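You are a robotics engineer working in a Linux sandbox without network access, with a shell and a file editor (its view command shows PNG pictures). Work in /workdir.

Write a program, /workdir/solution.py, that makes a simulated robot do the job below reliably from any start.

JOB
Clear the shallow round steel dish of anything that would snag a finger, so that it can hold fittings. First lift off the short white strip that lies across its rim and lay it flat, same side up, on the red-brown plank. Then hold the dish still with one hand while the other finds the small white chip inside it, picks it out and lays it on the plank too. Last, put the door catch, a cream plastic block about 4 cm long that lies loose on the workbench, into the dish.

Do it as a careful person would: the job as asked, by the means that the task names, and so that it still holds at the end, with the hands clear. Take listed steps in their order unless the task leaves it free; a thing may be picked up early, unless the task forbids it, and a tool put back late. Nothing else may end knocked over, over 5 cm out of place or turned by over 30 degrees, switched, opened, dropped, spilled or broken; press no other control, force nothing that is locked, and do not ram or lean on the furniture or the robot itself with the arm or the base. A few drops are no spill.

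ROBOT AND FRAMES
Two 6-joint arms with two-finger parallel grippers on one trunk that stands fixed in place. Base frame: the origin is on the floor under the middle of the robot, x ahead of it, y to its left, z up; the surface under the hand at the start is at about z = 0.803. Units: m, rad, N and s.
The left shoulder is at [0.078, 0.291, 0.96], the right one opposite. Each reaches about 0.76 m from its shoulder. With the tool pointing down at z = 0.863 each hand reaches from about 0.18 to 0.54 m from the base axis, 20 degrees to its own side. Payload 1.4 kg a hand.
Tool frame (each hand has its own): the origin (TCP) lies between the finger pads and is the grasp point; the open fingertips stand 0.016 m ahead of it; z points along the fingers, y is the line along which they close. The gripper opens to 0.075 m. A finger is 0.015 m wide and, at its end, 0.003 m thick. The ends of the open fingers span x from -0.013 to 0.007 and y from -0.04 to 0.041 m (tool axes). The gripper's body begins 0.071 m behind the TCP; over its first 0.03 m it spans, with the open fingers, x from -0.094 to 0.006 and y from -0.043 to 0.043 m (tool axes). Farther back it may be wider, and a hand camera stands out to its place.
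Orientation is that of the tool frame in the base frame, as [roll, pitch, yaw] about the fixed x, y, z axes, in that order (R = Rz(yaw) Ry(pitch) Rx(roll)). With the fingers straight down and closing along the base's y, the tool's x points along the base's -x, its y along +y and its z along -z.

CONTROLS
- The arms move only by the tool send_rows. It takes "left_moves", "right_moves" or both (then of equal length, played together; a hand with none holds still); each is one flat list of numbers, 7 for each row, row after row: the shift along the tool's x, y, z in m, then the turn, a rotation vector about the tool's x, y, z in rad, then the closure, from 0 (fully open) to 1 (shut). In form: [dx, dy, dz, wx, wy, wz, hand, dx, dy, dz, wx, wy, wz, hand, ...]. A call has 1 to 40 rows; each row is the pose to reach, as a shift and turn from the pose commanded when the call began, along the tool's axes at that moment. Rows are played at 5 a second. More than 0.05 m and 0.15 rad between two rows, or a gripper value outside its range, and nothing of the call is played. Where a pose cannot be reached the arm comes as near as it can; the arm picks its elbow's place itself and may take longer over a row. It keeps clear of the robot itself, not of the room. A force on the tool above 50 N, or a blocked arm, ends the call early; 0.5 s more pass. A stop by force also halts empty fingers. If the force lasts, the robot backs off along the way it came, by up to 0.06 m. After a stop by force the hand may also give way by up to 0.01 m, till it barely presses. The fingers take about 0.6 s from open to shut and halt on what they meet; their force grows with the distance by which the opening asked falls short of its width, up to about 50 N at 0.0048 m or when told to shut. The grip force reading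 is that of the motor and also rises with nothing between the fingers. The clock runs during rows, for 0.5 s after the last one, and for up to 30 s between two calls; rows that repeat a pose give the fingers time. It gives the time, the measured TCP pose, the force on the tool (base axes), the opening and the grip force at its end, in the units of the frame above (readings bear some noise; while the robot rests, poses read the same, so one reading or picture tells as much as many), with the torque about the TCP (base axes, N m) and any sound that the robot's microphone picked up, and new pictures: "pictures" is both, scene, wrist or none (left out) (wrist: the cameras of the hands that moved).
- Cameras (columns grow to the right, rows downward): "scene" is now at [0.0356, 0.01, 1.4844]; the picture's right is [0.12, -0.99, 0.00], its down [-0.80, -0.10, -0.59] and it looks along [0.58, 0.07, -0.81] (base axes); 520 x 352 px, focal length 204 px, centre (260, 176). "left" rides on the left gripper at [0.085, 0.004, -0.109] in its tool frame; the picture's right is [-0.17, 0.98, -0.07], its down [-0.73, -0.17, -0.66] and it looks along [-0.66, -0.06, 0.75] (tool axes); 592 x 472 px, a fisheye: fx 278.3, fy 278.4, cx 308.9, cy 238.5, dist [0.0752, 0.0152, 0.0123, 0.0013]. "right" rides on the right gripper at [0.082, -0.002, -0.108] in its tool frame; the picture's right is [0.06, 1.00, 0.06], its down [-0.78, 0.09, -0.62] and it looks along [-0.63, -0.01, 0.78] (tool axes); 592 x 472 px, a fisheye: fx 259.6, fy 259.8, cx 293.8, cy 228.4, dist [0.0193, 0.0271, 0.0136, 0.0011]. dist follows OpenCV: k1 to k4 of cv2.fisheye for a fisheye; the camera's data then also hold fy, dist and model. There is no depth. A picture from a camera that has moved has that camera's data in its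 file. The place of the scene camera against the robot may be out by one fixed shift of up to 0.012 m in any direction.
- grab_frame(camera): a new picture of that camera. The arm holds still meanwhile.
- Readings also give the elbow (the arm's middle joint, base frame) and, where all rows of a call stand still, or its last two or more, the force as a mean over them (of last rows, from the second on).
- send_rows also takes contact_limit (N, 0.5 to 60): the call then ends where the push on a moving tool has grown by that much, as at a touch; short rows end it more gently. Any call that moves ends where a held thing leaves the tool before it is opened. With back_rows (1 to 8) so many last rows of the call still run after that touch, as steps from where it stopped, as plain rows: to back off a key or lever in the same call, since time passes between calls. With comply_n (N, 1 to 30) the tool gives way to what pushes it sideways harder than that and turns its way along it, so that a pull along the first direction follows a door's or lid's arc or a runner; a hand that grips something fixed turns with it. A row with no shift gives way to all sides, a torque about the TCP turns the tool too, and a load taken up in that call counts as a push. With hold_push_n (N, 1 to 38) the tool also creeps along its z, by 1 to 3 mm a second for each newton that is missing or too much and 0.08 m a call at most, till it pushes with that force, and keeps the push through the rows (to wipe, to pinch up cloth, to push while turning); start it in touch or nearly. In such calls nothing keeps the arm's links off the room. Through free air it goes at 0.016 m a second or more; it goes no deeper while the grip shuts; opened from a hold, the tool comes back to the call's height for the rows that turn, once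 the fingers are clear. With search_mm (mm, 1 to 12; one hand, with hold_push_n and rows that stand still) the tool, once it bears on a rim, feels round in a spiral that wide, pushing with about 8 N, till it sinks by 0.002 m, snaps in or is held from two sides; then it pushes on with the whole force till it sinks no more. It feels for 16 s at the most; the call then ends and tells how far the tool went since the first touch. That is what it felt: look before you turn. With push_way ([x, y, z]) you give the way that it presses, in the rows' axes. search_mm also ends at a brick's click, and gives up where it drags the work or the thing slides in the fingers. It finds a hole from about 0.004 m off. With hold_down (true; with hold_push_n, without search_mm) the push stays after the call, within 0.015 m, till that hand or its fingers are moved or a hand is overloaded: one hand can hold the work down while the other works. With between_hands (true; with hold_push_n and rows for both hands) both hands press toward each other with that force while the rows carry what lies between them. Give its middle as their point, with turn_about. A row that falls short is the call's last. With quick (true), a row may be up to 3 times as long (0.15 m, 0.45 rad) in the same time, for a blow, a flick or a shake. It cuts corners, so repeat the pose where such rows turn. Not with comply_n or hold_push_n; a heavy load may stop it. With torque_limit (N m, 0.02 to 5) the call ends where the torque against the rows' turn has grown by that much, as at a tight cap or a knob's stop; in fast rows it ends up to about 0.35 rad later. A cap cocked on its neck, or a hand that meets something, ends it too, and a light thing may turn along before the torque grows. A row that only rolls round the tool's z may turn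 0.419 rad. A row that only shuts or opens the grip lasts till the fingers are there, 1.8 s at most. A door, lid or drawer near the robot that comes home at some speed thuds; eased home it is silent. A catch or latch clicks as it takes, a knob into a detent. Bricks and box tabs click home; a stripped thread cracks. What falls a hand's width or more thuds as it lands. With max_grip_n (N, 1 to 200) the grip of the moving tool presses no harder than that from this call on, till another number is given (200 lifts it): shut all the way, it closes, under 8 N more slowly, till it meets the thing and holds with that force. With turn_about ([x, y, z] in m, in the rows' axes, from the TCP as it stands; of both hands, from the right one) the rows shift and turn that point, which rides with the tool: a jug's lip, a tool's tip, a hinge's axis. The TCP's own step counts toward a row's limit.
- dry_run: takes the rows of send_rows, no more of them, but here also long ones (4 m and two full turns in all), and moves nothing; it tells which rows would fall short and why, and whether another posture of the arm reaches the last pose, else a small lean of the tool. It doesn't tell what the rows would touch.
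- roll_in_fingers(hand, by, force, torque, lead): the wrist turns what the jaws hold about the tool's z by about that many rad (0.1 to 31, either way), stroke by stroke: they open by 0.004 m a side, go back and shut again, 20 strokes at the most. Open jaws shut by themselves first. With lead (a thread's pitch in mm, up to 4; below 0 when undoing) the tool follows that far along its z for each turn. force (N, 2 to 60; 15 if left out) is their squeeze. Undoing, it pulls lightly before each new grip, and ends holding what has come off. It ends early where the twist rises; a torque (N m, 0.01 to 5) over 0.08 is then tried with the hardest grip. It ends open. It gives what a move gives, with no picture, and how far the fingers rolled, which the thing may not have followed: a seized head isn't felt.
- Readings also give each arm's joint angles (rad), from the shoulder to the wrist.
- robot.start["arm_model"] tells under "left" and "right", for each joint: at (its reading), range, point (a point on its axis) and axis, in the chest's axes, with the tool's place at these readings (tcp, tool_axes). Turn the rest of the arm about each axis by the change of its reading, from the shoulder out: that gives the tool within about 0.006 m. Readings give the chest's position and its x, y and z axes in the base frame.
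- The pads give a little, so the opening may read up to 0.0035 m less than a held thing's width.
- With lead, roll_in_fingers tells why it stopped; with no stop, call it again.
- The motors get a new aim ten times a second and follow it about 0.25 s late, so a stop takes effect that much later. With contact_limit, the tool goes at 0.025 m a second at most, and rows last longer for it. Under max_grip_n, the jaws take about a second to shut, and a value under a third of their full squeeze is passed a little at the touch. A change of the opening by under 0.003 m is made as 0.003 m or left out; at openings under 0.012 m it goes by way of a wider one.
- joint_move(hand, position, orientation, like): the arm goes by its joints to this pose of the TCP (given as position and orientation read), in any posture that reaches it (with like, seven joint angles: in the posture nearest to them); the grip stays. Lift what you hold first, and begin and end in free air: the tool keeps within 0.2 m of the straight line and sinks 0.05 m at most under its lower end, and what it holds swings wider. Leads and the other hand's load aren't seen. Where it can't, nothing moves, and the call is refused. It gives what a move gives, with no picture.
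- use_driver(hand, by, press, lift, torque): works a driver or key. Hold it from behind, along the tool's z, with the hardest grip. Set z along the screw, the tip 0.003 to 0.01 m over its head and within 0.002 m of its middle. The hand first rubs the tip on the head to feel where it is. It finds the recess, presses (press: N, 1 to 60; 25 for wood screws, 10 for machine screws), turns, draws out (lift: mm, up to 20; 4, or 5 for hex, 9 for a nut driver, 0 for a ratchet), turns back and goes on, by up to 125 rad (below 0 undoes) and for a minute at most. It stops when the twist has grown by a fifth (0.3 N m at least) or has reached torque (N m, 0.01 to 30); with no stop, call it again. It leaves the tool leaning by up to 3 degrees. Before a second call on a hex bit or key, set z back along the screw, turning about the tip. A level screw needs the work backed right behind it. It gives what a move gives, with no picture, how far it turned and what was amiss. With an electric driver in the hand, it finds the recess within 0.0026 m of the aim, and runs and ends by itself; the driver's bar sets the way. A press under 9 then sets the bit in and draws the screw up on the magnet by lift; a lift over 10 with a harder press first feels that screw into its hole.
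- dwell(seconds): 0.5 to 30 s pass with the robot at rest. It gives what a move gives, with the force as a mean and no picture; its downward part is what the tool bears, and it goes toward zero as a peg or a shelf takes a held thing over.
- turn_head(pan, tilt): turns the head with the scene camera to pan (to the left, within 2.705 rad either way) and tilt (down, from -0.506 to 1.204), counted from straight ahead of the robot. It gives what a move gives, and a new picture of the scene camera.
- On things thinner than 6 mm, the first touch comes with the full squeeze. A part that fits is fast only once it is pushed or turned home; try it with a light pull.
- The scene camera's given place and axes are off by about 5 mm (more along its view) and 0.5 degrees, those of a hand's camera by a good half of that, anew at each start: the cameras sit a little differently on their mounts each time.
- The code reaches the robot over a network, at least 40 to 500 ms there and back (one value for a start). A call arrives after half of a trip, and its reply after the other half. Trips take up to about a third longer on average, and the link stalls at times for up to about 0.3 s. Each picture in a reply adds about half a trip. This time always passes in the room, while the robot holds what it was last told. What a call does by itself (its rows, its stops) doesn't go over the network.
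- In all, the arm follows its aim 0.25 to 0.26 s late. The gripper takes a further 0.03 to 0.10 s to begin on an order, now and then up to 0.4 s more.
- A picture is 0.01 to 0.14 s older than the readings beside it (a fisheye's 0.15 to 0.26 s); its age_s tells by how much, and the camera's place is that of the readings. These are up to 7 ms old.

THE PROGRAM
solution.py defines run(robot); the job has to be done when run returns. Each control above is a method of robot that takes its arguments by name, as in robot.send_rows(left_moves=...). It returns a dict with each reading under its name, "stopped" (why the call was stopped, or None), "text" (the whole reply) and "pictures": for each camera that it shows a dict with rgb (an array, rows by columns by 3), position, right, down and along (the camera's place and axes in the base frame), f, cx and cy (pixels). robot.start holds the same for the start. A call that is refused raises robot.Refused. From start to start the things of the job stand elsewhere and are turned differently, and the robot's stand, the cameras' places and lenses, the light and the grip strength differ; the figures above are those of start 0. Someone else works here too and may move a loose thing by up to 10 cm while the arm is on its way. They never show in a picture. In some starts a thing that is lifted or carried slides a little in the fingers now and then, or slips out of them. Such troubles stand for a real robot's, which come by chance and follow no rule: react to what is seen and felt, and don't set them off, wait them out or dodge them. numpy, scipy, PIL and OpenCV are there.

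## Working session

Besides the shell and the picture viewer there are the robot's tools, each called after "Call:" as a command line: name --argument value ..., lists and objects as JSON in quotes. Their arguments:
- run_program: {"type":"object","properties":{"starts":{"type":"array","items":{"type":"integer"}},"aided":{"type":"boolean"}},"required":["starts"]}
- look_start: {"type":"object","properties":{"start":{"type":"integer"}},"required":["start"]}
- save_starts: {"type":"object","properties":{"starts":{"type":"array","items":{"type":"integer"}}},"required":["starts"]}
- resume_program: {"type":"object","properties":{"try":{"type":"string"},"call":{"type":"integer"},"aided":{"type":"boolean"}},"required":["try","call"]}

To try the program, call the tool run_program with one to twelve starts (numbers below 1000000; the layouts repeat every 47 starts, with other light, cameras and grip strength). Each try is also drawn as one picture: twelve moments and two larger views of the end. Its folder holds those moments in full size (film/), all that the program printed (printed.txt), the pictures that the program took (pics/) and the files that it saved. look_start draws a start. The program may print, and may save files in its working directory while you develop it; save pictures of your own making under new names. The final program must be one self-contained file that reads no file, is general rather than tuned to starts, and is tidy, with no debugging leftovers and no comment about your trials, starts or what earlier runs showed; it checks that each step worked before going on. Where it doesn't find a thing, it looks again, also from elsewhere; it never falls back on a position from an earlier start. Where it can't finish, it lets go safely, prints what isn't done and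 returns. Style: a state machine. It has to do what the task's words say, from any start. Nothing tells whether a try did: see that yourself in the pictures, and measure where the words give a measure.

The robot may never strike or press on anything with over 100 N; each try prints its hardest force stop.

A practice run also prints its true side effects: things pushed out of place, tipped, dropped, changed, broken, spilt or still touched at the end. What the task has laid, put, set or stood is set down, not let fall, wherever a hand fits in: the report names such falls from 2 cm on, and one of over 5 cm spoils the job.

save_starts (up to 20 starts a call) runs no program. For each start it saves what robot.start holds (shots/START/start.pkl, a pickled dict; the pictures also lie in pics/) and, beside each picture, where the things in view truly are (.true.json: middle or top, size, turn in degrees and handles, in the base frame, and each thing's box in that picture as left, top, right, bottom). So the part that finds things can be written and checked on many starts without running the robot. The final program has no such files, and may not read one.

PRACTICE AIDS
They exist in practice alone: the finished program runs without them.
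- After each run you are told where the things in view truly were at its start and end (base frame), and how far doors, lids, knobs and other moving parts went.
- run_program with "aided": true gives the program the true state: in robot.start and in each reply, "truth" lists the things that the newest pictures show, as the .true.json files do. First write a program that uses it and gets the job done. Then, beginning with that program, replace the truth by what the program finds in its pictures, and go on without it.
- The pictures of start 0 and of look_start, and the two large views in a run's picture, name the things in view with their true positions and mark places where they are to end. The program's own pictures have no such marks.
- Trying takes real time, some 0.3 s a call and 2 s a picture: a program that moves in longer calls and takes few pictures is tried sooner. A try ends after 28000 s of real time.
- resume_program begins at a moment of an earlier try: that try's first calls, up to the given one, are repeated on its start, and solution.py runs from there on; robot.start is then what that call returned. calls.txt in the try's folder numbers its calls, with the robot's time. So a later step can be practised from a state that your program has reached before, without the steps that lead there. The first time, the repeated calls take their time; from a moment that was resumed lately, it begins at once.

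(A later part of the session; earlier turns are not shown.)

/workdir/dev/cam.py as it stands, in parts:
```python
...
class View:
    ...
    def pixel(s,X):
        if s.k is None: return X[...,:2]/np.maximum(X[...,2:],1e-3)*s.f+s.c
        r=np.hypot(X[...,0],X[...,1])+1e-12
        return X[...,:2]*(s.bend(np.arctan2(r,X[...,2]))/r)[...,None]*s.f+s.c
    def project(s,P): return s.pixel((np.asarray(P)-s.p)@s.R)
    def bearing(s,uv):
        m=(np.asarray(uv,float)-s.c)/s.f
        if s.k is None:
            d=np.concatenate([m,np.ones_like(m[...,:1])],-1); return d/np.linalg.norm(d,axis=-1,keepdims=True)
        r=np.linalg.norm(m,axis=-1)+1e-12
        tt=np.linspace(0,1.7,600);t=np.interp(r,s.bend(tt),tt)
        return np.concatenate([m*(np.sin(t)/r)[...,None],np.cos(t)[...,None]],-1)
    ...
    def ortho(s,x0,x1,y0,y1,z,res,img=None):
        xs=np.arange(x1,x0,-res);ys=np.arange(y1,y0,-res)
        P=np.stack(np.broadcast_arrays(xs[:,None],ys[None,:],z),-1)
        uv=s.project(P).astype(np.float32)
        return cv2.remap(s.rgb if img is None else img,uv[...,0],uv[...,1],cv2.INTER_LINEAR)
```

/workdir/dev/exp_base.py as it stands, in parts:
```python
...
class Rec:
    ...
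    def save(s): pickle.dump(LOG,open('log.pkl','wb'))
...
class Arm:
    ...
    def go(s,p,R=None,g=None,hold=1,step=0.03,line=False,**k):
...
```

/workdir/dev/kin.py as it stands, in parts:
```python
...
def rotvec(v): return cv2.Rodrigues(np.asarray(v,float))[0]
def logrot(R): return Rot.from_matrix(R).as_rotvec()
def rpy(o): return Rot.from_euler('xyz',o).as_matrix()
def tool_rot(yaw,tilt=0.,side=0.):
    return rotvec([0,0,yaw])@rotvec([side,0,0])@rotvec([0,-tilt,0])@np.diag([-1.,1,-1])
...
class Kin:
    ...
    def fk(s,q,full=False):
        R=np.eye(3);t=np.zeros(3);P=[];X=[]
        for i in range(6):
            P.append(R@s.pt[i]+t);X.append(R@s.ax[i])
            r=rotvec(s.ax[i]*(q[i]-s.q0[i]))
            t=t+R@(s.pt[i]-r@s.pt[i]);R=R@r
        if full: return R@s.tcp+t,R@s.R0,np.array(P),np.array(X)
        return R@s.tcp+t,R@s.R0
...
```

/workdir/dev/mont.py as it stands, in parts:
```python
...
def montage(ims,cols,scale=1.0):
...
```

View /workdir/view/a.png

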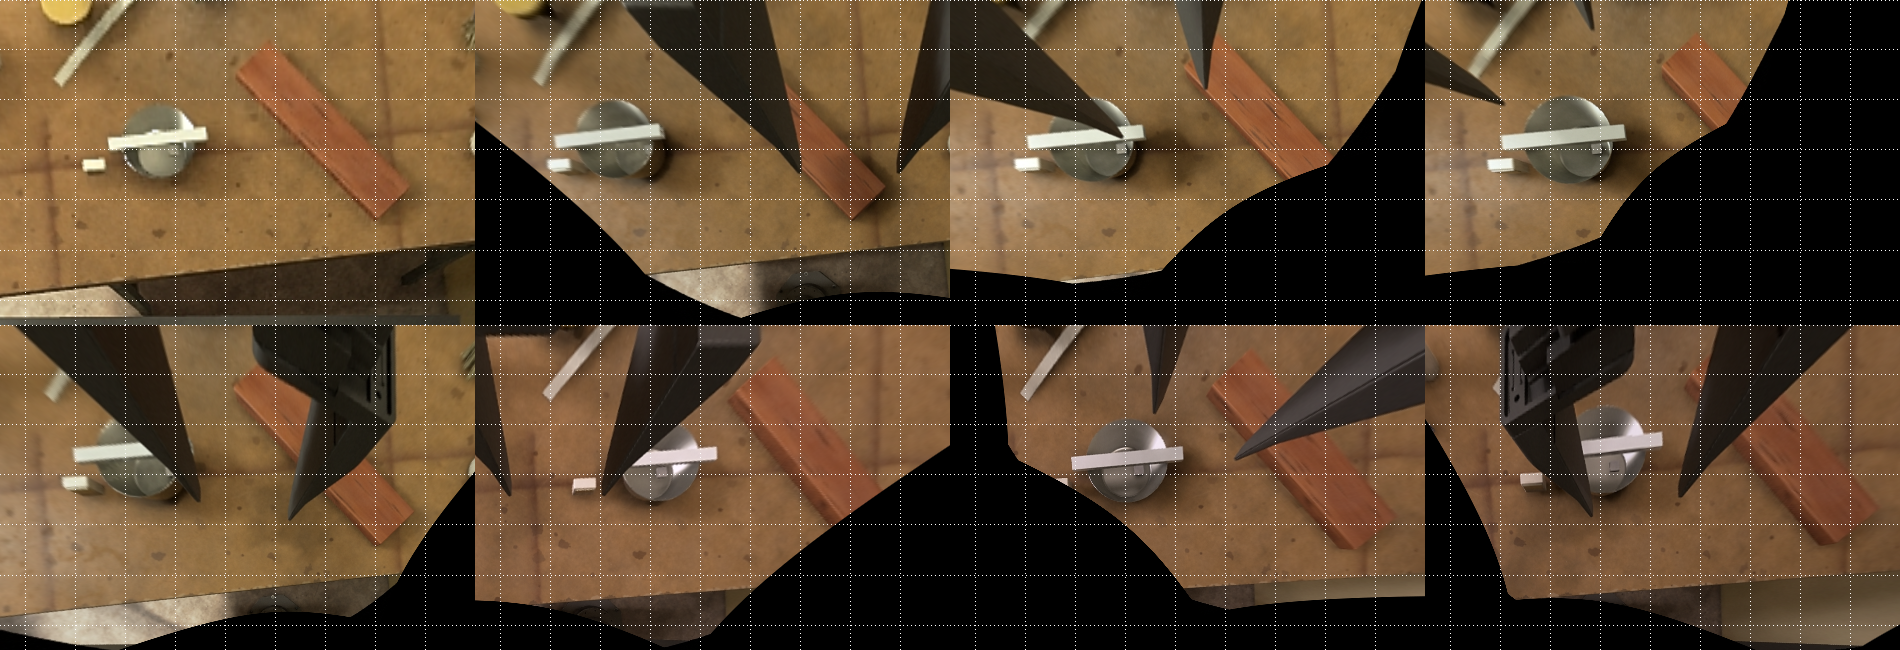

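```bash
cd /workdir && cat > dev/ba.py <<'E'
import sys;sys.path.insert(0,'dev')
from kin import *;from cam import *;from mont import montage
import pickle,itertools
from scipy.sparse import lil_matrix
np.set_printoptions(precision=1,suppress=True,linewidth=170)
def hand_parts(w):
    out=[]
    for s in (-1,1):
        out.append([(x,s*(w/2+y),z) for z,xs,ys in ((0.016,(-0.008,0.004),(0,0.003)),(-0.055,(-0.085,0.007),(0,0.024)),(-0.075,(-0.09,0.007),(0,0.024))) for x in xs for y in ys])
    out.append([(x,y,z) for x in (-0.094,0.006) for y in (-0.05,0.05) for z in (-0.062,-0.1)])
    out.append([(x,y,z) for x in (-0.08,-0.01) for y in (-0.04,0.04) for z in (-0.09,-0.25)])
    return [np.array(o) for o in out]
def hand_mask(v,p,R,w,grow=8):
    m=np.zeros(v.rgb.shape[:2],np.uint8)
    for P in hand_parts(w):
        P=np.vstack([P,(P[:,None]+P[None]).reshape(-1,3)/2])
        uv=v.project(P@R.T+p)
        cv2.fillConvexPoly(m,cv2.convexHull(np.round(uv).astype(np.int32)),1)
    return cv2.dilate(m,cv2.getStructuringElement(cv2.MORPH_ELLIPSE,(2*grow+1,)*2))>0
def load(run):
    L=pickle.load(open(run+'/log.pkl','rb'));V=[]
    last=L[0][2]
    for i,(n,k,r) in enumerate(L):
        if 'left_position' in r: last=r
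        for c,pic in (r.get('pictures') or {}).items():
            v=View(pic);v.name=c;v.i=i
            ok=v.rgb.max(2)>12
            if c!='scene':
                v.tp=np.array(last[c+'_position']);v.tR=rpy(last[c+'_orientation']);v.w=last[c+'_grip_width'];v.q=np.array(last[c+'_joint angles'])[J]
                v.F=np.array(last[c+'_ft_force'])
                ok&=~hand_mask(v,v.tp,v.tR,v.w)
            v.ok=cv2.erode(ok.astype(np.uint8),np.ones((5,5)),borderValue=0)
            V.append(v)
    return L,V
X0,X1,Y0,Y1,RES=0.2,0.8,-0.55,0.55,0.0015
def tex(v,z):
    g=np.log(cv2.GaussianBlur(v.rgb.astype(np.float32)@np.float32([.45,.45,.1]),(0,0),0.7)+8)
    o=v.ortho(X0,X1,Y0,Y1,z,RES,g);m=v.ortho(X0,X1,Y0,Y1,z,RES,v.ok*np.float32(1))>0.99
    xs=np.arange(X1,X0,-RES);ys=np.arange(Y1,Y0,-RES)
    d=np.hypot(xs[:,None]-v.p[0],ys[None]-v.p[1]);h=v.p[2]-z
    m&=(d*d+h*h)/h/v.f[0]<0.0065
    o=cv2.GaussianBlur(o,(0,0),1.2)-cv2.GaussianBlur(o,(0,0),6)
    m=cv2.erode(m.astype(np.uint8),np.ones((13,13)),borderValue=0)>0
    return o,m
def xy(rc): return np.stack([X1-rc[...,0]*RES,Y1-rc[...,1]*RES],-1)
def match(a,b,z,S=14,H=12):
    m=cv2.erode((a.m&b.m).astype(np.uint8),np.ones((2*H+1,)*2),borderValue=0)
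    m[:H+S]=0;m[-H-S:]=0;m[:,:H+S]=0;m[:,-H-S:]=0
    if m.sum()<200: return None
    pts=cv2.goodFeaturesToTrack(np.clip(a.t,-.1,.1),80,0.003,16,mask=m,blockSize=9)
    if pts is None: return None
    A=[];B=[]
    for c,r in pts[:,0].astype(int):
        s=cv2.matchTemplate(b.t[r-H-S:r+H+S+1,c-H-S:c+H+S+1],a.t[r-H:r+H+1,c-H:c+H+1],cv2.TM_CCOEFF_NORMED)
        i,j=np.unravel_index(s.argmax(),s.shape)
        if s[i,j]<0.75 or min(i,j)==0 or max(i,j)==2*S: continue
        g=np.array([s[i+1,j]-s[i-1,j],s[i,j+1]-s[i,j-1]])/2
        x=(s[i+1,j+1]+s[i-1,j-1]-s[i+1,j-1]-s[i-1,j+1])/4
        Hs=np.array([[s[i+1,j]+s[i-1,j]-2*s[i,j],x],[x,s[i,j+1]+s[i,j-1]-2*s[i,j]]])
        if np.linalg.eigvalsh(Hs)[1]>-0.02: continue
        d=-np.linalg.solve(Hs,g)
        A.append((r,c));B.append((r+i-S+d[0],c+j-S+d[1]))
    if len(A)<6: return None
    A=np.array(A,float);B=np.array(B)
    Hm,inl=cv2.findHomography(A,B,cv2.RANSAC,1.2)
    inl=inl.ravel()>0
    if inl.sum()<6: return None
    f=lambda v,rc: v.project(np.c_[xy(rc[inl]),np.full(inl.sum(),z)])
    return f(a,A),f(b,B)
def objmask(v,T,z):
    m=np.zeros(v.t.shape,np.uint8)
    for t in T:
        if 'size' not in t: continue
        P=np.array(list(itertools.product((-.5,.5),repeat=3)))*(np.array(t['size'])+[.01,.01,0])@rotvec([0,0,np.radians(t['yaw'])]).T+t['centre']
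        P=v.p+(P-v.p)*((v.p[2]-z)/np.maximum(v.p[2]-P[:,2],0.01))[:,None]
        cv2.fillConvexPoly(m,cv2.convexHull(np.c_[(Y1-P[:,1])/RES,(X1-P[:,0])/RES].astype(np.int32)),1)
    return m>0
def run_ba(run):
    L,V=load(run)
    T=L[0][2]['truth'];T=T['things'] if isinstance(T,dict) else T
    z=[t for t in T if 'dish' in t['name']][0]['foot_top_z'][0]
    sc=[v for v in V if v.name=='scene'][1]
    V=[sc]+[v for v in V if v.name!='scene']
    for v in V: v.p0,v.R0=v.p.copy(),v.R.copy()
    x=np.zeros(len(V)*6)
    for it in range(3):
        for v in V:
            v.t,v.m=tex(v,z); v.m&=~objmask(v,T,z)
        M=[]
        for i,j in itertools.combinations(range(len(V)),2):
            m=match(V[i],V[j],z,S=(14,5,3)[it])
            if m is not None: M.append((i,j,V[i].bearing(m[0]),V[j].bearing(m[1])))
        def res(x):
            x=x.reshape(-1,6);r=[]
            Rs=[rotvec(a[3:])@v.R0 for a,v in zip(x,V)];ps=[v.p0+a[:3] for a,v in zip(x,V)]
            for i,j,a,b in M:
                da=a@Rs[i].T;db=b@Rs[j].T
                ta=(z-ps[i][2])/da[:,2];tb=(z-ps[j][2])/db[:,2]
                e=(ps[i]+da*ta[:,None]-ps[j]-db*tb[:,None])[:,:2]
                sg=np.hypot(ta/np.abs(da[:,2]),tb/np.abs(db[:,2]))/270*0.25+0.0001
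                r.append((e/sg[:,None]).ravel())
            w=np.tile([1/.01]*3+[1/.07]*3,(len(V),1));w[0]=[1/.005]*3+[1/.01]*3
            return np.concatenate(r+[(x*w).ravel()])
        n=len(res(x));S=lil_matrix((n,len(x)),dtype=int);o=0
        for i,j,a,b in M:
            S[o:o+2*len(a),6*i:6*i+6]=1;S[o:o+2*len(a),6*j:6*j+6]=1;o+=2*len(a)
        for k in range(len(x)): S[o+k,k]=1
        from scipy.optimize._numdiff import approx_derivative
        for k in range(6):
            r=res(x);Jm=approx_derivative(res,x,method='2-point',abs_step=1e-6,sparsity=S,f0=r).tocsr()
            w=1/(1+(r/(2 if k>1 or it else 30))**2);w[o:]=1
            Jw=Jm.multiply(w[:,None]).tocsr()
            Hs=(Jm.T@Jw).toarray()
            x=x-np.linalg.solve(Hs,Jw.T@r)
        print(it,len(M),n,np.median(np.abs(r[:o])))
        for a,v in zip(x.reshape(-1,6),V): v.p=v.p0+a[:3];v.R=rotvec(a[3:])@v.R0
    for k,v in enumerate(V): v.n=sum(len(m[2]) for m in M if k in m[:2]); del v.t,v.m
    pickle.dump((L[0][2],V,M,z),open(run+'/ba.pkl','wb'))
    return V
if __name__=='__main__':
    V=run_ba(sys.argv[1])
    if len(sys.argv)<3:
      for v in V:
        dR=v.R@v.R0.T
        if v.name=='scene': print('scene',(v.p-v.p0)*1e3,np.degrees(logrot(dR)));continue
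        tip=v.p+dR@(v.tp-v.p0)
        print(v.i,v.name[0],v.n,'tcp',(tip-v.tp)*1e3,'rot tool',np.degrees(v.tR.T@logrot(dR)),'tipz %.1f'%((tip+dR@v.tR@[0,0,.016])[2]*1e3))
E
time python3 dev/ba.py runs/004_start0
```

```text
0 749 31850 0.2810767259267488
1 1146 49966 0.252628688367284
2 1147 49034 0.2513507391208631
scene [ 13.   -8.6 -22.6] [ 0.2  0.3 -0.7]
0 r 938 tcp [-3.8  6.1 -5.8] rot tool [-0.2  0.5  0.7] tipz 862.8
0 l 1414 tcp [-0.6  2.4 -6.1] rot tool [-1.5  1.9 -1.5] tipz 1008.9
6 r 1241 tcp [-3.2  6.3 -9.1] rot tool [-0.2  0.4  0.7] tipz 975.3
7 r 922 tcp [-2.9  6.4 -6.8] rot tool [-0.1  0.4  0.7] tipz 911.3
8 r 1033 tcp [-5.4  5.1 -7.1] rot tool [-0.2  0.4  0.7] tipz 908.5
9 r 833 tcp [-3.9 -0.4 -8. ] rot tool [0.6 0.4 0.6] tipz 909.4
10 r 1194 tcp [-5.   1.7 -8.2] rot tool [-0.2  0.7  0.8] tipz 905.4
11 r 672 tcp [-8.4  2.5 -8.6] rot tool [-0.9  0.5  0.7] tipz 900.6
12 r 1334 tcp [-3.1 -2.5 -9.7] rot tool [0.7 0.9 0.5] tipz 936.9
13 r 732 tcp [ -2.3  -5.5 -10.9] rot tool [0.9 1.2 0.3] tipz 928.1
14 r 452 tcp [ -2.   -6.3 -10.1] rot tool [0.9 1.2 0.2] tipz 871.7
15 r 361 tcp [ -5.3  -3.7 -10.4] rot tool [ 0.6  1.2 -0.2] tipz 901.0
16 r 893 tcp [-0.7  1.2 -9. ] rot tool [0.6 0.5 0.5] tipz 891.6
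17 r 1034 tcp [-2.  -3.6 -9.4] rot tool [ 1.2 -0.6  0.3] tipz 922.0
18 r 1532 tcp [-1.6  0.7 -9.2] rot tool [1.  0.1 0.7] tipz 923.0
19 r 945 tcp [-2.3  7.7 -7.4] rot tool [-0.2  0.4  0.5] tipz 904.0
20 r 1166 tcp [-2.4  7.4 -7.4] rot tool [-0.2  0.3  0.5] tipz 903.9
21 r 1270 tcp [-2.4  7.6 -7.3] rot tool [-0.1  0.3  0.5] tipz 904.0
23 r 1024 tcp [ 1.  -2.4 -7.3] rot tool [0.9 0.7 0.6] tipz 842.0
24 r 531 tcp [ 1.6 -2.9 -6.2] rot tool [0.9 0.5 0.7] tipz 798.5
26 r 549 tcp [ 1.1 -2.3 -6. ] rot tool [1.  0.6 0.5] tipz 798.9
30 r 1013 tcp [ 0.3 -5.9 -9. ] rot tool [1.  1.2 0.3] tipz 843.6
31 r 627 tcp [ 0.1 -6.2 -7.7] rot tool [0.9 1.2 0.2] tipz 802.4
33 r 662 tcp [ 0.4 -6.3 -8. ] rot tool [0.9 1.2 0.3] tipz 802.0
37 r 1227 tcp [ -0.5  -5.2 -10.8] rot tool [0.9 1.2 0.3] tipz 895.2
40 l 1423 tcp [-1.9 -6.4 -4.1] rot tool [-0.1  2.3 -1.4] tipz 978.1
41 l 1071 tcp [-2.3 -6.4 -2.5] rot tool [-0.   2.4 -1.4] tipz 913.1
42 l 478 tcp [-4.3 -6.7 -2.9] rot tool [-0.   2.4 -1.5] tipz 910.1
43 l 990 tcp [-5.   0.4 -3.6] rot tool [-1.1  2.2 -1.4] tipz 911.9
44 l 1089 tcp [-3.5  0.9 -3.8] rot tool [ 0.7  2.4 -1.6] tipz 908.3
45 l 509 tcp [-3.5  0.7 -4.8] rot tool [ 2.3  1.4 -1.5] tipz 902.3
46 l 1323 tcp [-4.8  6.1 -7.7] rot tool [-0.4  2.8 -1.4] tipz 937.7
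47 l 1021 tcp [ -5.2   9.7 -11.4] rot tool [-0.3  3.  -1.3] tipz 926.9
48 l 806 tcp [ -4.8  10.1 -10.5] rot tool [-0.3  3.1 -1.3] tipz 867.7
49 l 486 tcp [ -8.4   6.6 -13.1] rot tool [ 0.   3.1 -1. ] tipz 896.6
50 l 668 tcp [-0.4  2.9 -2.9] rot tool [-0.7  2.4 -1.4] tipz 895.7
51 l 1201 tcp [-4.   3.4 -5.5] rot tool [-2.6  0.6 -1.2] tipz 924.3
52 l 1268 tcp [-3.3  2.5 -6.4] rot tool [-1.6  2.3 -2.1] tipz 925.2
53 l 1037 tcp [-1.6 -7.3 -2.8] rot tool [-0.   2.3 -1.3] tipz 906.8
54 l 1033 tcp [-2.  -7.4 -2.8] rot tool [-0.   2.3 -1.3] tipz 906.9
55 l 1065 tcp [-1.9 -7.  -2.8] rot tool [-0.   2.4 -1.3] tipz 906.8
57 l 705 tcp [ 0.6  8.  -3. ] rot tool [-1.   2.5 -1.5] tipz 845.3
58 l 445 tcp [ 0.2  8.4 -1.9] rot tool [-1.   2.5 -1.4] tipz 802.1
60 l 455 tcp [ 0.5  8.5 -1.7] rot tool [-1.   2.4 -1.5] tipz 802.1
64 l 870 tcp [-1.9 11.5 -7.4] rot tool [-0.5  3.  -1.3] tipz 842.4
65 l 476 tcp [-1.4 12.5 -6.4] rot tool [-0.3  3.  -1.3] tipz 804.0
67 l 520 tcp [-1.7 12.2 -6.1] rot tool [-0.4  3.1 -1.3] tipz 805.7
71 l 1227 tcp [-2.5 10.9 -9.5] rot tool [-0.5  3.  -1.3] tipz 895.5
75 l 1326 tcp [ -1.6   4.5 -12.6] rot tool [ 1.2  2.4 -2.6] tipz 970.1
77 l 1204 tcp [ -1.5   4.4 -12.6] rot tool [ 1.2  2.4 -2.6] tipz 970.2
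79 l 1133 tcp [ -1.8   4.3 -12.8] rot tool [ 1.2  2.4 -2.6] tipz 970.0
real	1m35.974s
user	1m35.172s
sys	0m1.719s
```

```bash
cd /workdir && cat > dev/fit1.py <<'E'
from ba import *
def grav(K,q):
    p,R,P,X=K.fk(q,True)
    pts=[(1,(P[1]+P[2])/2,1.2),(2,(P[2]+P[3])/2,0.85),(3,(P[3]+P[4])/2,0.46),(4,(P[4]+P[5])/2,0.35),(5,p+R@[-.04,0,-.09],0.7)]
    return np.array([sum(m*np.cross(c-P[j],[0,0,-9.81])@X[j] for k,c,m in pts if k>=j) for j in range(6)])
for run in sys.argv[1:]:
  st,V,M,z=pickle.load(open(run+'/ba.pkl','rb'))
  K={h:Kin(st,h) for h in ('left','right')}
  W=[v for v in V if v.name!='scene' and v.n>150]
  for v in W:
    k=K[v.name];v.g=grav(k,v.q);v.fk=k.fk(v.q)
    v.cp=v.tR.T@(v.p0-v.tp);v.cR=v.tR.T@v.R0
  def res(x,pr):
    r=[]
    for v in W:
        a=x[4:22] if v.name=='left' else x[22:40]
        p,R=K[v.name].fk(v.q+a[:6]+a[6:12]*v.g)
        R=R@v.fk[1].T@v.tR;p=p-v.fk[0]+v.tp
        cp=p+R@(v.cp+a[12:15]);cR=R@rotvec(a[15:18])@v.cR
        G=rotvec([0,0,x[2]]);c=np.array([.4,0,z])
        r+=[(cp-(G@(v.p-c)*(1+x[3])+c+[x[0],x[1],0]))/0.0005,logrot(cR@(G@v.R).T)/0.002]
    return np.concatenate(r+[x/pr])
  for nm,cs in (('offs',1e-6),('flex',0.01)):
    pr=np.r_[[.02]*4,([.03]*6+[cs]*6+[.003]*3+[.005]*3)*2]
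    s=least_squares(res,np.zeros(40),args=(pr,),x_scale=pr)
    r=s.fun[:-40].reshape(-1,6)
    np.set_printoptions(precision=2)
    print(run,nm,'rms mm',r[:,:3].std(0)*.5,'deg',np.degrees(r[:,3:].std(0)*.002),'map',s.x[:4]*1e3)
    if nm=='flex':
      for a in (s.x[4:22],s.x[22:]): print('  off',np.degrees(a[:6]),'flex',np.degrees(a[7:12]),'cam',a[12:15]*1e3,np.degrees(a[15:18]))
E
python3 dev/fit1.py runs/004_start0
cat > dev/exp2.py <<'E'
def run(robot):
    rb=Rec(robot)
    try: main(rb)
    finally: rb.save(); print(' '*2500)
def main(rb):
    L=Arm(rb,'left');R=Arm(rb,'right');D=np.radians
    L.go([L.p[0],L.p[1],1.0],line=True);R.go([R.p[0],R.p[1],1.0],line=True)
    L.go([0.17,0.5,1.0],tool_rot(D(55)));r=R.go([0.17,-0.5,1.0],tool_rot(D(-55)))
    T=rb.turn_head(pan=0.,tilt=1.0)['truth'];T=T['things'] if isinstance(T,dict) else T
    T={t['name'].split()[-1]:t for t in T};d=np.array(T['dish']['centre']);z0=T['dish']['foot_top_z'][0]
    rb.start['truth']=list(T.values())
    for A,sg in ((R,-1),(L,1)):
        for x,y,z,yaw,t,sd in [(0.35,0.3,1.0,0,0,0),(0.35,0.3,0.9,0,0,0),(0.45,0.3,0.93,0,0,0),(0.45,0.15,0.93,0,0,0),(0.45,0.15,0.93,90,0,0),(0.45,0.05,0.96,30,15,0),(0.48,-0.05,0.95,40,30,0),(0.55,-0.05,0.92,35,40,0),(0.35,0.1,0.92,30,-10,0),(0.35,0.1,0.95,-40,0,0),(0.35,0.1,0.95,0,0,-20),(0.35,0.1,0.95,0,0,0)]:
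            A.go([x,sg*y,z],tool_rot(D(-sg*yaw),D(t),D(sg*sd)),hold=2,pictures='wrist')
        for g in (0.5,1.0):
            A.go(A.p,g=g,hold=3,pictures='wrist')
        for k,(x,y,yaw,t) in enumerate([(0.33,-0.02,30,0),(d[0]-0.02,d[1]+0.11,30,40)]):
            r=A.go([x,y,0.93],tool_rot(D(-sg*yaw),D(t)))
            if r is None: continue
            r=A.go([x,y,0.86],line=True,hold=2,pictures='wrist')
            r=A.go([x,y,z0+0.005],step=0.006,hold=2,pictures='wrist',line=True)
            A.go([x,y,0.93],hold=0,line=True)
        A.go([0.2,sg*0.5,1.0],tool_rot(D(sg*45)),g=0.)
E
cat dev/kin.py dev/exp_base.py dev/exp2.py > solution.py
```

```text
runs/004_start0 offs rms mm [0.79 0.63 0.63] deg [0.32 0.22 0.15] map [-0.09  4.53 18.93 30.33]
runs/004_start0 flex rms mm [0.59 0.62 0.63] deg [0.27 0.08 0.15] map [-1.38  4.71 19.11 28.71]
  off [-0.76 -0.28 -0.23  2.28  0.25  1.57] flex [ 0.04  0.08  0.57  0.81 -0.  ] cam [ 3.01  2.34 -1.87] [-0.02 -0.13 -0.09]
  off [ 0.41 -0.43  0.15  1.08  0.39 -0.19] flex [ 0.07 -0.06  0.72  0.19  0.02] cam [-0.44  0.54  2.79] [-0.06 -0.67  0.  ]
```

Call:
run_program --starts '[1,4,10,23]' --aided true

```text
start 1: the program ran to its end; ended at 124 s after 51 calls; force stops 0; side effects: none; picture: runs/005_start1/film.png
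truly, at the start (base frame, m): short trim strip middle [0.489, -0.009, 0.837], turned 94.0 degrees; hardwood plank middle [0.574, -0.303, 0.808], turned -13.0 degrees; steel parts dish middle [0.489, -0.009, 0.817], turned 94.0 degrees; plastic chip middle [0.491, -0.032, 0.805], turned 94.0 degrees; door catch middle [0.354, 0.211, 0.809], turned -95.0 degrees
truly, at the end (base frame, m): short trim strip middle [0.489, -0.009, 0.837], turned 94.0 degrees; hardwood plank middle [0.574, -0.303, 0.808], turned -13.0 degrees; steel parts dish middle [0.489, -0.009, 0.817], turned 94.0 degrees; plastic chip middle [0.491, -0.032, 0.805], turned 94.0 degrees; door catch middle [0.354, 0.211, 0.809], turned -95.0 degrees; screw tub middle [0.479, -0.635, 0.842], turned 93.0 degrees

start 4: the program ran to its end; ended at 150 s after 51 calls; force stops 0; side effects: none; picture: runs/005_start4/film.png
truly, at the start (base frame, m): short trim strip middle [0.511, -0.005, 0.838], turned 96.0 degrees; hardwood plank middle [0.565, -0.296, 0.806], turned -62.0 degrees; steel parts dish middle [0.511, -0.005, 0.816], turned 96.0 degrees; plastic chip middle [0.514, -0.03, 0.803], turned 96.0 degrees; door catch middle [0.374, 0.253, 0.809], turned 84.0 degrees
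truly, at the end (base frame, m): short trim strip middle [0.512, -0.006, 0.838], turned 96.0 degrees; hardwood plank middle [0.565, -0.296, 0.806], turned -62.0 degrees; steel parts dish middle [0.511, -0.005, 0.816], turned 96.0 degrees; plastic chip middle [0.514, -0.03, 0.803], turned 96.0 degrees; door catch middle [0.374, 0.253, 0.809], turned 84.0 degrees; cordless blower middle [0.528, 0.714, 0.897], turned 145.0 degrees
truly, parts that move: spray button slides from 0 (shut) to 4 (open) mm: -0 at the start, -0 to -0 on the way, -0 at the end

start 10: the program ran to its end; ended at 125 s after 47 calls; force stops 0; side effects: none; picture: runs/005_start10/film.png
truly, at the start (base frame, m): short trim strip middle [0.478, 0.064, 0.833], turned 92.0 degrees; hardwood plank middle [0.402, -0.186, 0.803], turned -140.0 degrees; steel parts dish middle [0.478, 0.064, 0.812], turned 92.0 degrees; plastic chip middle [0.479, 0.041, 0.8], turned 92.0 degrees; door catch middle [0.485, 0.297, 0.805], turned -139.0 degrees
truly, at the end (base frame, m): short trim strip middle [0.478, 0.064, 0.833], turned 92.0 degrees; hardwood plank middle [0.402, -0.186, 0.803], turned -140.0 degrees; steel parts dish middle [0.478, 0.064, 0.812], turned 92.0 degrees; plastic chip middle [0.479, 0.041, 0.8], turned 92.0 degrees; door catch middle [0.485, 0.297, 0.805], turned -139.0 degrees; screw tub middle [0.526, -0.535, 0.837], turned 62.0 degrees; yellow duster middle [0.452, -0.766, 0.795], its own corners [[0.6, -0.887, 0.795], [0.574, -0.628, 0.795], [0.312, -0.65, 0.795], [0.338, -0.909, 0.795]], 100% lying open

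start 23: the program ran to its end; ended at 126 s after 51 calls; force stops 0; side effects: none; picture: runs/005_start23/film.png
truly, at the start (base frame, m): short trim strip middle [0.498, 0.001, 0.845], turned 91.0 degrees; hardwood plank middle [0.474, -0.281, 0.815], turned -76.0 degrees; steel parts dish middle [0.498, 0.001, 0.824], turned 91.0 degrees; plastic chip middle [0.499, -0.023, 0.811], turned 91.0 degrees; door catch middle [0.503, 0.293, 0.817], turned -125.0 degrees
truly, at the end (base frame, m): short trim strip middle [0.498, 0.001, 0.845], turned 91.0 degrees; hardwood plank middle [0.474, -0.281, 0.815], turned -76.0 degrees; steel parts dish middle [0.498, 0.001, 0.824], turned 91.0 degrees; door catch middle [0.503, 0.293, 0.817], turned -125.0 degrees; screw tub middle [0.54, -0.612, 0.848], turned 92.0 degrees; cordless blower middle [0.565, 0.675, 0.905], turned 100.0 degrees
truly, parts that move: blower trigger slides from 0 (shut) to 7 (open) mm: -0 at the start, -0 to -0 on the way, -0 at the end
```

```bash
cd /workdir && export OMP_NUM_THREADS=1 OPENBLAS_NUM_THREADS=1; sed -i 's/S=(14,5,3)\[it\]/S=(22,5,3)[it]/' dev/ba.py; (for s in 1 4; do python3 dev/ba.py runs/005_start$s q | tail -1; done) & (for s in 10 23; do python3 dev/ba.py runs/005_start$s q|tail -1; done); wait; python3 dev/fit1.py runs/005_start{1,4,10,23}; grep -h -E " 0.(80|79|81)[0-9]*\]" runs/005_start*/printed.txt | cut -c1-170
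```

```text
2 518 25388 0.3046620741938524
2 611 34156 0.3184258920183227
2 594 27388 0.31656366086023635
2 591 27668 0.31769230104583407
runs/005_start1 offs rms mm [0.85 0.87 0.82] deg [0.41 0.18 0.24] map [ 2.64 -0.26 -8.9  42.03]
runs/005_start1 flex rms mm [0.69 0.89 0.8 ] deg [0.36 0.11 0.24] map [ 1.55 -0.36 -9.56 40.93]
  off [-0.11 -0.1   0.28  2.02  0.92 -2.8 ] flex [ 0.05 -0.09  0.5   0.15  0.03] cam [-3.02  3.2   7.19] [-0.22 -0.31  0.01]
  off [-0.58 -0.52  0.95  1.6  -1.97 -2.38] flex [ 0.08 -0.16  0.73 -0.1   0.05] cam [ 5.67  0.51 -0.19] [ 0.21 -0.56 -0.08]
runs/005_start4 offs rms mm [0.8  0.58 0.55] deg [0.21 0.16 0.15] map [-1.78  7.02 27.87 31.18]
runs/005_start4 flex rms mm [0.71 0.58 0.53] deg [0.17 0.1  0.15] map [-2.54  7.2  28.5  30.35]
  off [-0.96 -0.07 -0.47  3.7   0.87  1.74] flex [0.05 0.06 0.45 0.39 0.01] cam [ 5.8   3.55 -1.98] [-0.13 -0.15 -0.12]
  off [ 1.36 -0.15  0.45  1.63  1.78 -1.48] flex [ 0.03 -0.2   0.46  0.21  0.03] cam [-1.92 -0.94  1.43] [ 0.19 -0.35 -0.01]
runs/005_start10 offs rms mm [0.6 0.7 0.4] deg [0.2  0.13 0.14] map [-0.02  0.43 15.92 24.06]
runs/005_start10 flex rms mm [0.54 0.69 0.38] deg [0.17 0.08 0.14] map [-0.69  0.35 15.71 23.03]
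  off [ 0.06 -0.01 -0.74  0.62  2.19  2.43] flex [0.01 0.14 0.3  0.33 0.01] cam [1.3  0.09 2.47] [-0.08 -0.19 -0.07]
  off [ 0.77 -0.31  0.65 -1.42  0.35 -0.87] flex [ 0.04 -0.14  0.56  0.19  0.04] cam [ 4.81 -0.6  -8.22] [-0.03 -0.24 -0.  ]
runs/005_start23 offs rms mm [0.58 0.61 0.5 ] deg [0.23 0.19 0.15] map [-2.06 -3.4   4.39 27.05]
runs/005_start23 flex rms mm [0.48 0.57 0.47] deg [0.19 0.09 0.14] map [-3.11 -3.31  5.07 25.55]
  off [ 0.25 -0.28  0.33  1.61  0.82  2.59] flex [ 0.06 -0.08  0.49  0.4   0.  ] cam [2.06 1.67 0.37] [-0.25 -0.17 -0.1 ]
  off [-0.89 -0.31  0.43  1.3  -1.59 -0.94] flex [0.02 0.   0.59 0.03 0.02] cam [3.27 1.55 1.99] [-0.22 -0.27 -0.06]
22 right [ 0.33  -0.02   0.804] err [ 0.5  1.9 13.8] [ 0.8 -0.5 -0.3] F [0.6, 0.4, 6.6] [0.52, -0.01, 7.82] w 0.0 [] 52.7
26 right [0.469 0.101 0.804] err [ 1.6  3.3 22.5] [ 0.7 -0.4 -0.1] F [-1.5, -1.9, 8.8] [-1.85, -1.07, 8.82] w 0.0 [] 61.2
45 left [ 0.33  -0.02   0.804] err [ 2.1 -1.9 13.2] [-0.8 -0.5  0.3] F [1.9, -1.6, 6.2] [1.71, -1.28, 6.45] w 0.0 [] 109.4
49 left [0.469 0.101 0.804] err [ 1.3 -0.9 17.2] [-0.1 -0.8  0.2] F [-4.6, 1.9, 11.6] [-4.68, 2.3, 12.7] w 0.0 [] 118.5
22 right [ 0.33  -0.02   0.799] err [ 1.3  2.9 13. ] [ 0.6 -0.4  0. ] F [0.9, 0.8, 7.4] [0.54, 0.12, 6.62] w 0.0 [] 57.1
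30 left [0.45 0.05 0.96] err [0.6 1.  1.9] [-0.2 -0.2 -0.3] F [1.4, -0.8, 1.4] [1.57, -0.43, 0.79] w 0.0749 [] 81.8
41 left [ 0.33  -0.02   0.799] err [ 1.9 -2.1 11.8] [-0.8 -0.5  0.3] F [2.2, -2.2, 6.3] [1.51, -1.16, 6.69] w 0.0 [] 108.6
45 left [0.458 0.174 0.799] err [ 3.1 -0.5 13.7] [ 0.  -0.5  0.2] F [-4.3, 1.1, 10.5] [-4.26, 1.26, 11.57] w 0.0 [] 118.6
22 right [ 0.33  -0.02   0.811] err [ 1.6  2.2 11.2] [ 0.6 -0.7 -0.3] F [1.0, 1.0, 6.3] [1.02, 1.35, 6.3] w 0.0 [] 53.2
26 right [0.478 0.111 0.811] err [ 1.3  2.5 18.4] [ 0.8 -0.3 -0.1] F [0.3, 0.4, 5.3] [0.43, 1.11, 6.45] w 0.0 [] 61.6
45 left [ 0.33  -0.02   0.811] err [ 0.9 -2.8 12.2] [-0.6 -0.4  0.3] F [1.0, -1.0, 5.8] [0.07, -0.44, 5.81] w 0.0 [] 111.2
49 left [0.478 0.111 0.811] err [ 1.8 -0.9 15.5] [-0.  -0.6  0.3] F [-3.3, 1.6, 10.5] [-4.04, 1.41, 11.15] w 0.0 [] 120.4
22 right [ 0.33  -0.02   0.803] err [ 2.7  2.4 10.6] [ 0.9 -0.4 -0.4] F [1.5, 0.5, 5.7] [1.29, 1.0, 6.97] w 0.0 [] 64.0
26 right [0.491 0.105 0.803] err [ 2.8  1.8 15.7] [ 0.8 -0.4 -0.1] F [-0.3, -0.5, 5.6] [-1.05, -0.94, 5.31] w 0.0 [] 74.3
45 left [ 0.33  -0.02   0.803] err [ 1.5 -1.7 11.9] [-0.6 -0.7  0.4] F [0.4, -1.6, 6.3] [0.05, -0.55, 6.25] w 0.0 [] 131.9
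49 left [0.491 0.105 0.803] err [ 2.  -1.1 21.5] [-0.2 -0.6  0.3] F [-4.6, 1.9, 12.2] [-4.37, 1.68, 13.04] w 0.0 [] 142.9
```

```bash
cd /workdir && cat > dev/t3.py <<'E'
from ba import *
ims=[]
for run,ids in (('runs/005_start1',(26,49)),('runs/005_start4',(26,49)),('runs/005_start23',(26,49))):
    st,V,M,z=pickle.load(open(run+'/ba.pkl','rb'))
    for v in V:
        if v.i in ids or v.i+4 in ids:
            dR=v.R@v.R0.T;s=1.03
            tcp=np.array([0,0,(v.p[2]-z)*s])+dR@(v.tp-v.p0)
            print(run,v.i,v.n,'cam h',round((v.p[2]-z)*s*1e3,1),'tip h',round((tcp+dR@v.tR@[0,0,.016])[2]*1e3,1),'tilt',np.degrees(np.arccos(-(dR@v.tR)[2,2])).round(1))
        if v.i in ids and len(ims)<3:
            im=v.rgb[...,::-1].copy()
            for P in hand_parts(v.w):
                for uv in v.pixel((P@v.tR.T+v.tp-v.p0)@v.R0): cv2.circle(im,tuple(int(a) for a in uv),2,(0,255,0),-1)
            ims.append(im)
L,V=load('runs/004_start0')
for v in V:
    if v.i in (75,77,79) and v.name=='left': ims.append(cv2.resize(v.rgb[185:343,220:418,::-1],None,fx=3,fy=3,interpolation=cv2.INTER_CUBIC)[::-1,::-1])
ims=[np.uint8(255*(i/255)**0.7) for i in ims]
cv2.imwrite('view/a.png',montage(ims,3))
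E
python3 dev/t3.py
```

```text
runs/005_start1 22 426 cam h 125.1 tip h 1.0 tilt 1.9
runs/005_start1 26 0 cam h 54.4 tip h 17.0 tilt 40.7
runs/005_start1 45 336 cam h 117.1 tip h -7.5 tilt 2.1
runs/005_start1 49 119 cam h 45.0 tip h 1.7 tilt 38.6
runs/005_start4 22 214 cam h 121.4 tip h 0.5 tilt 1.8
runs/005_start4 26 0 cam h 49.3 tip h 10.0 tilt 40.8
runs/005_start4 45 391 cam h 135.7 tip h 3.8 tilt 3.5
runs/005_start4 49 160 cam h 54.3 tip h 3.4 tilt 36.6
runs/005_start23 22 217 cam h 125.2 tip h -0.4 tilt 1.6
runs/005_start23 26 113 cam h 47.1 tip h 1.6 tilt 38.5
runs/005_start23 45 305 cam h 124.5 tip h 0.3 tilt 1.8
runs/005_start23 49 100 cam h 47.5 tip h 2.5 tilt 38.5
```

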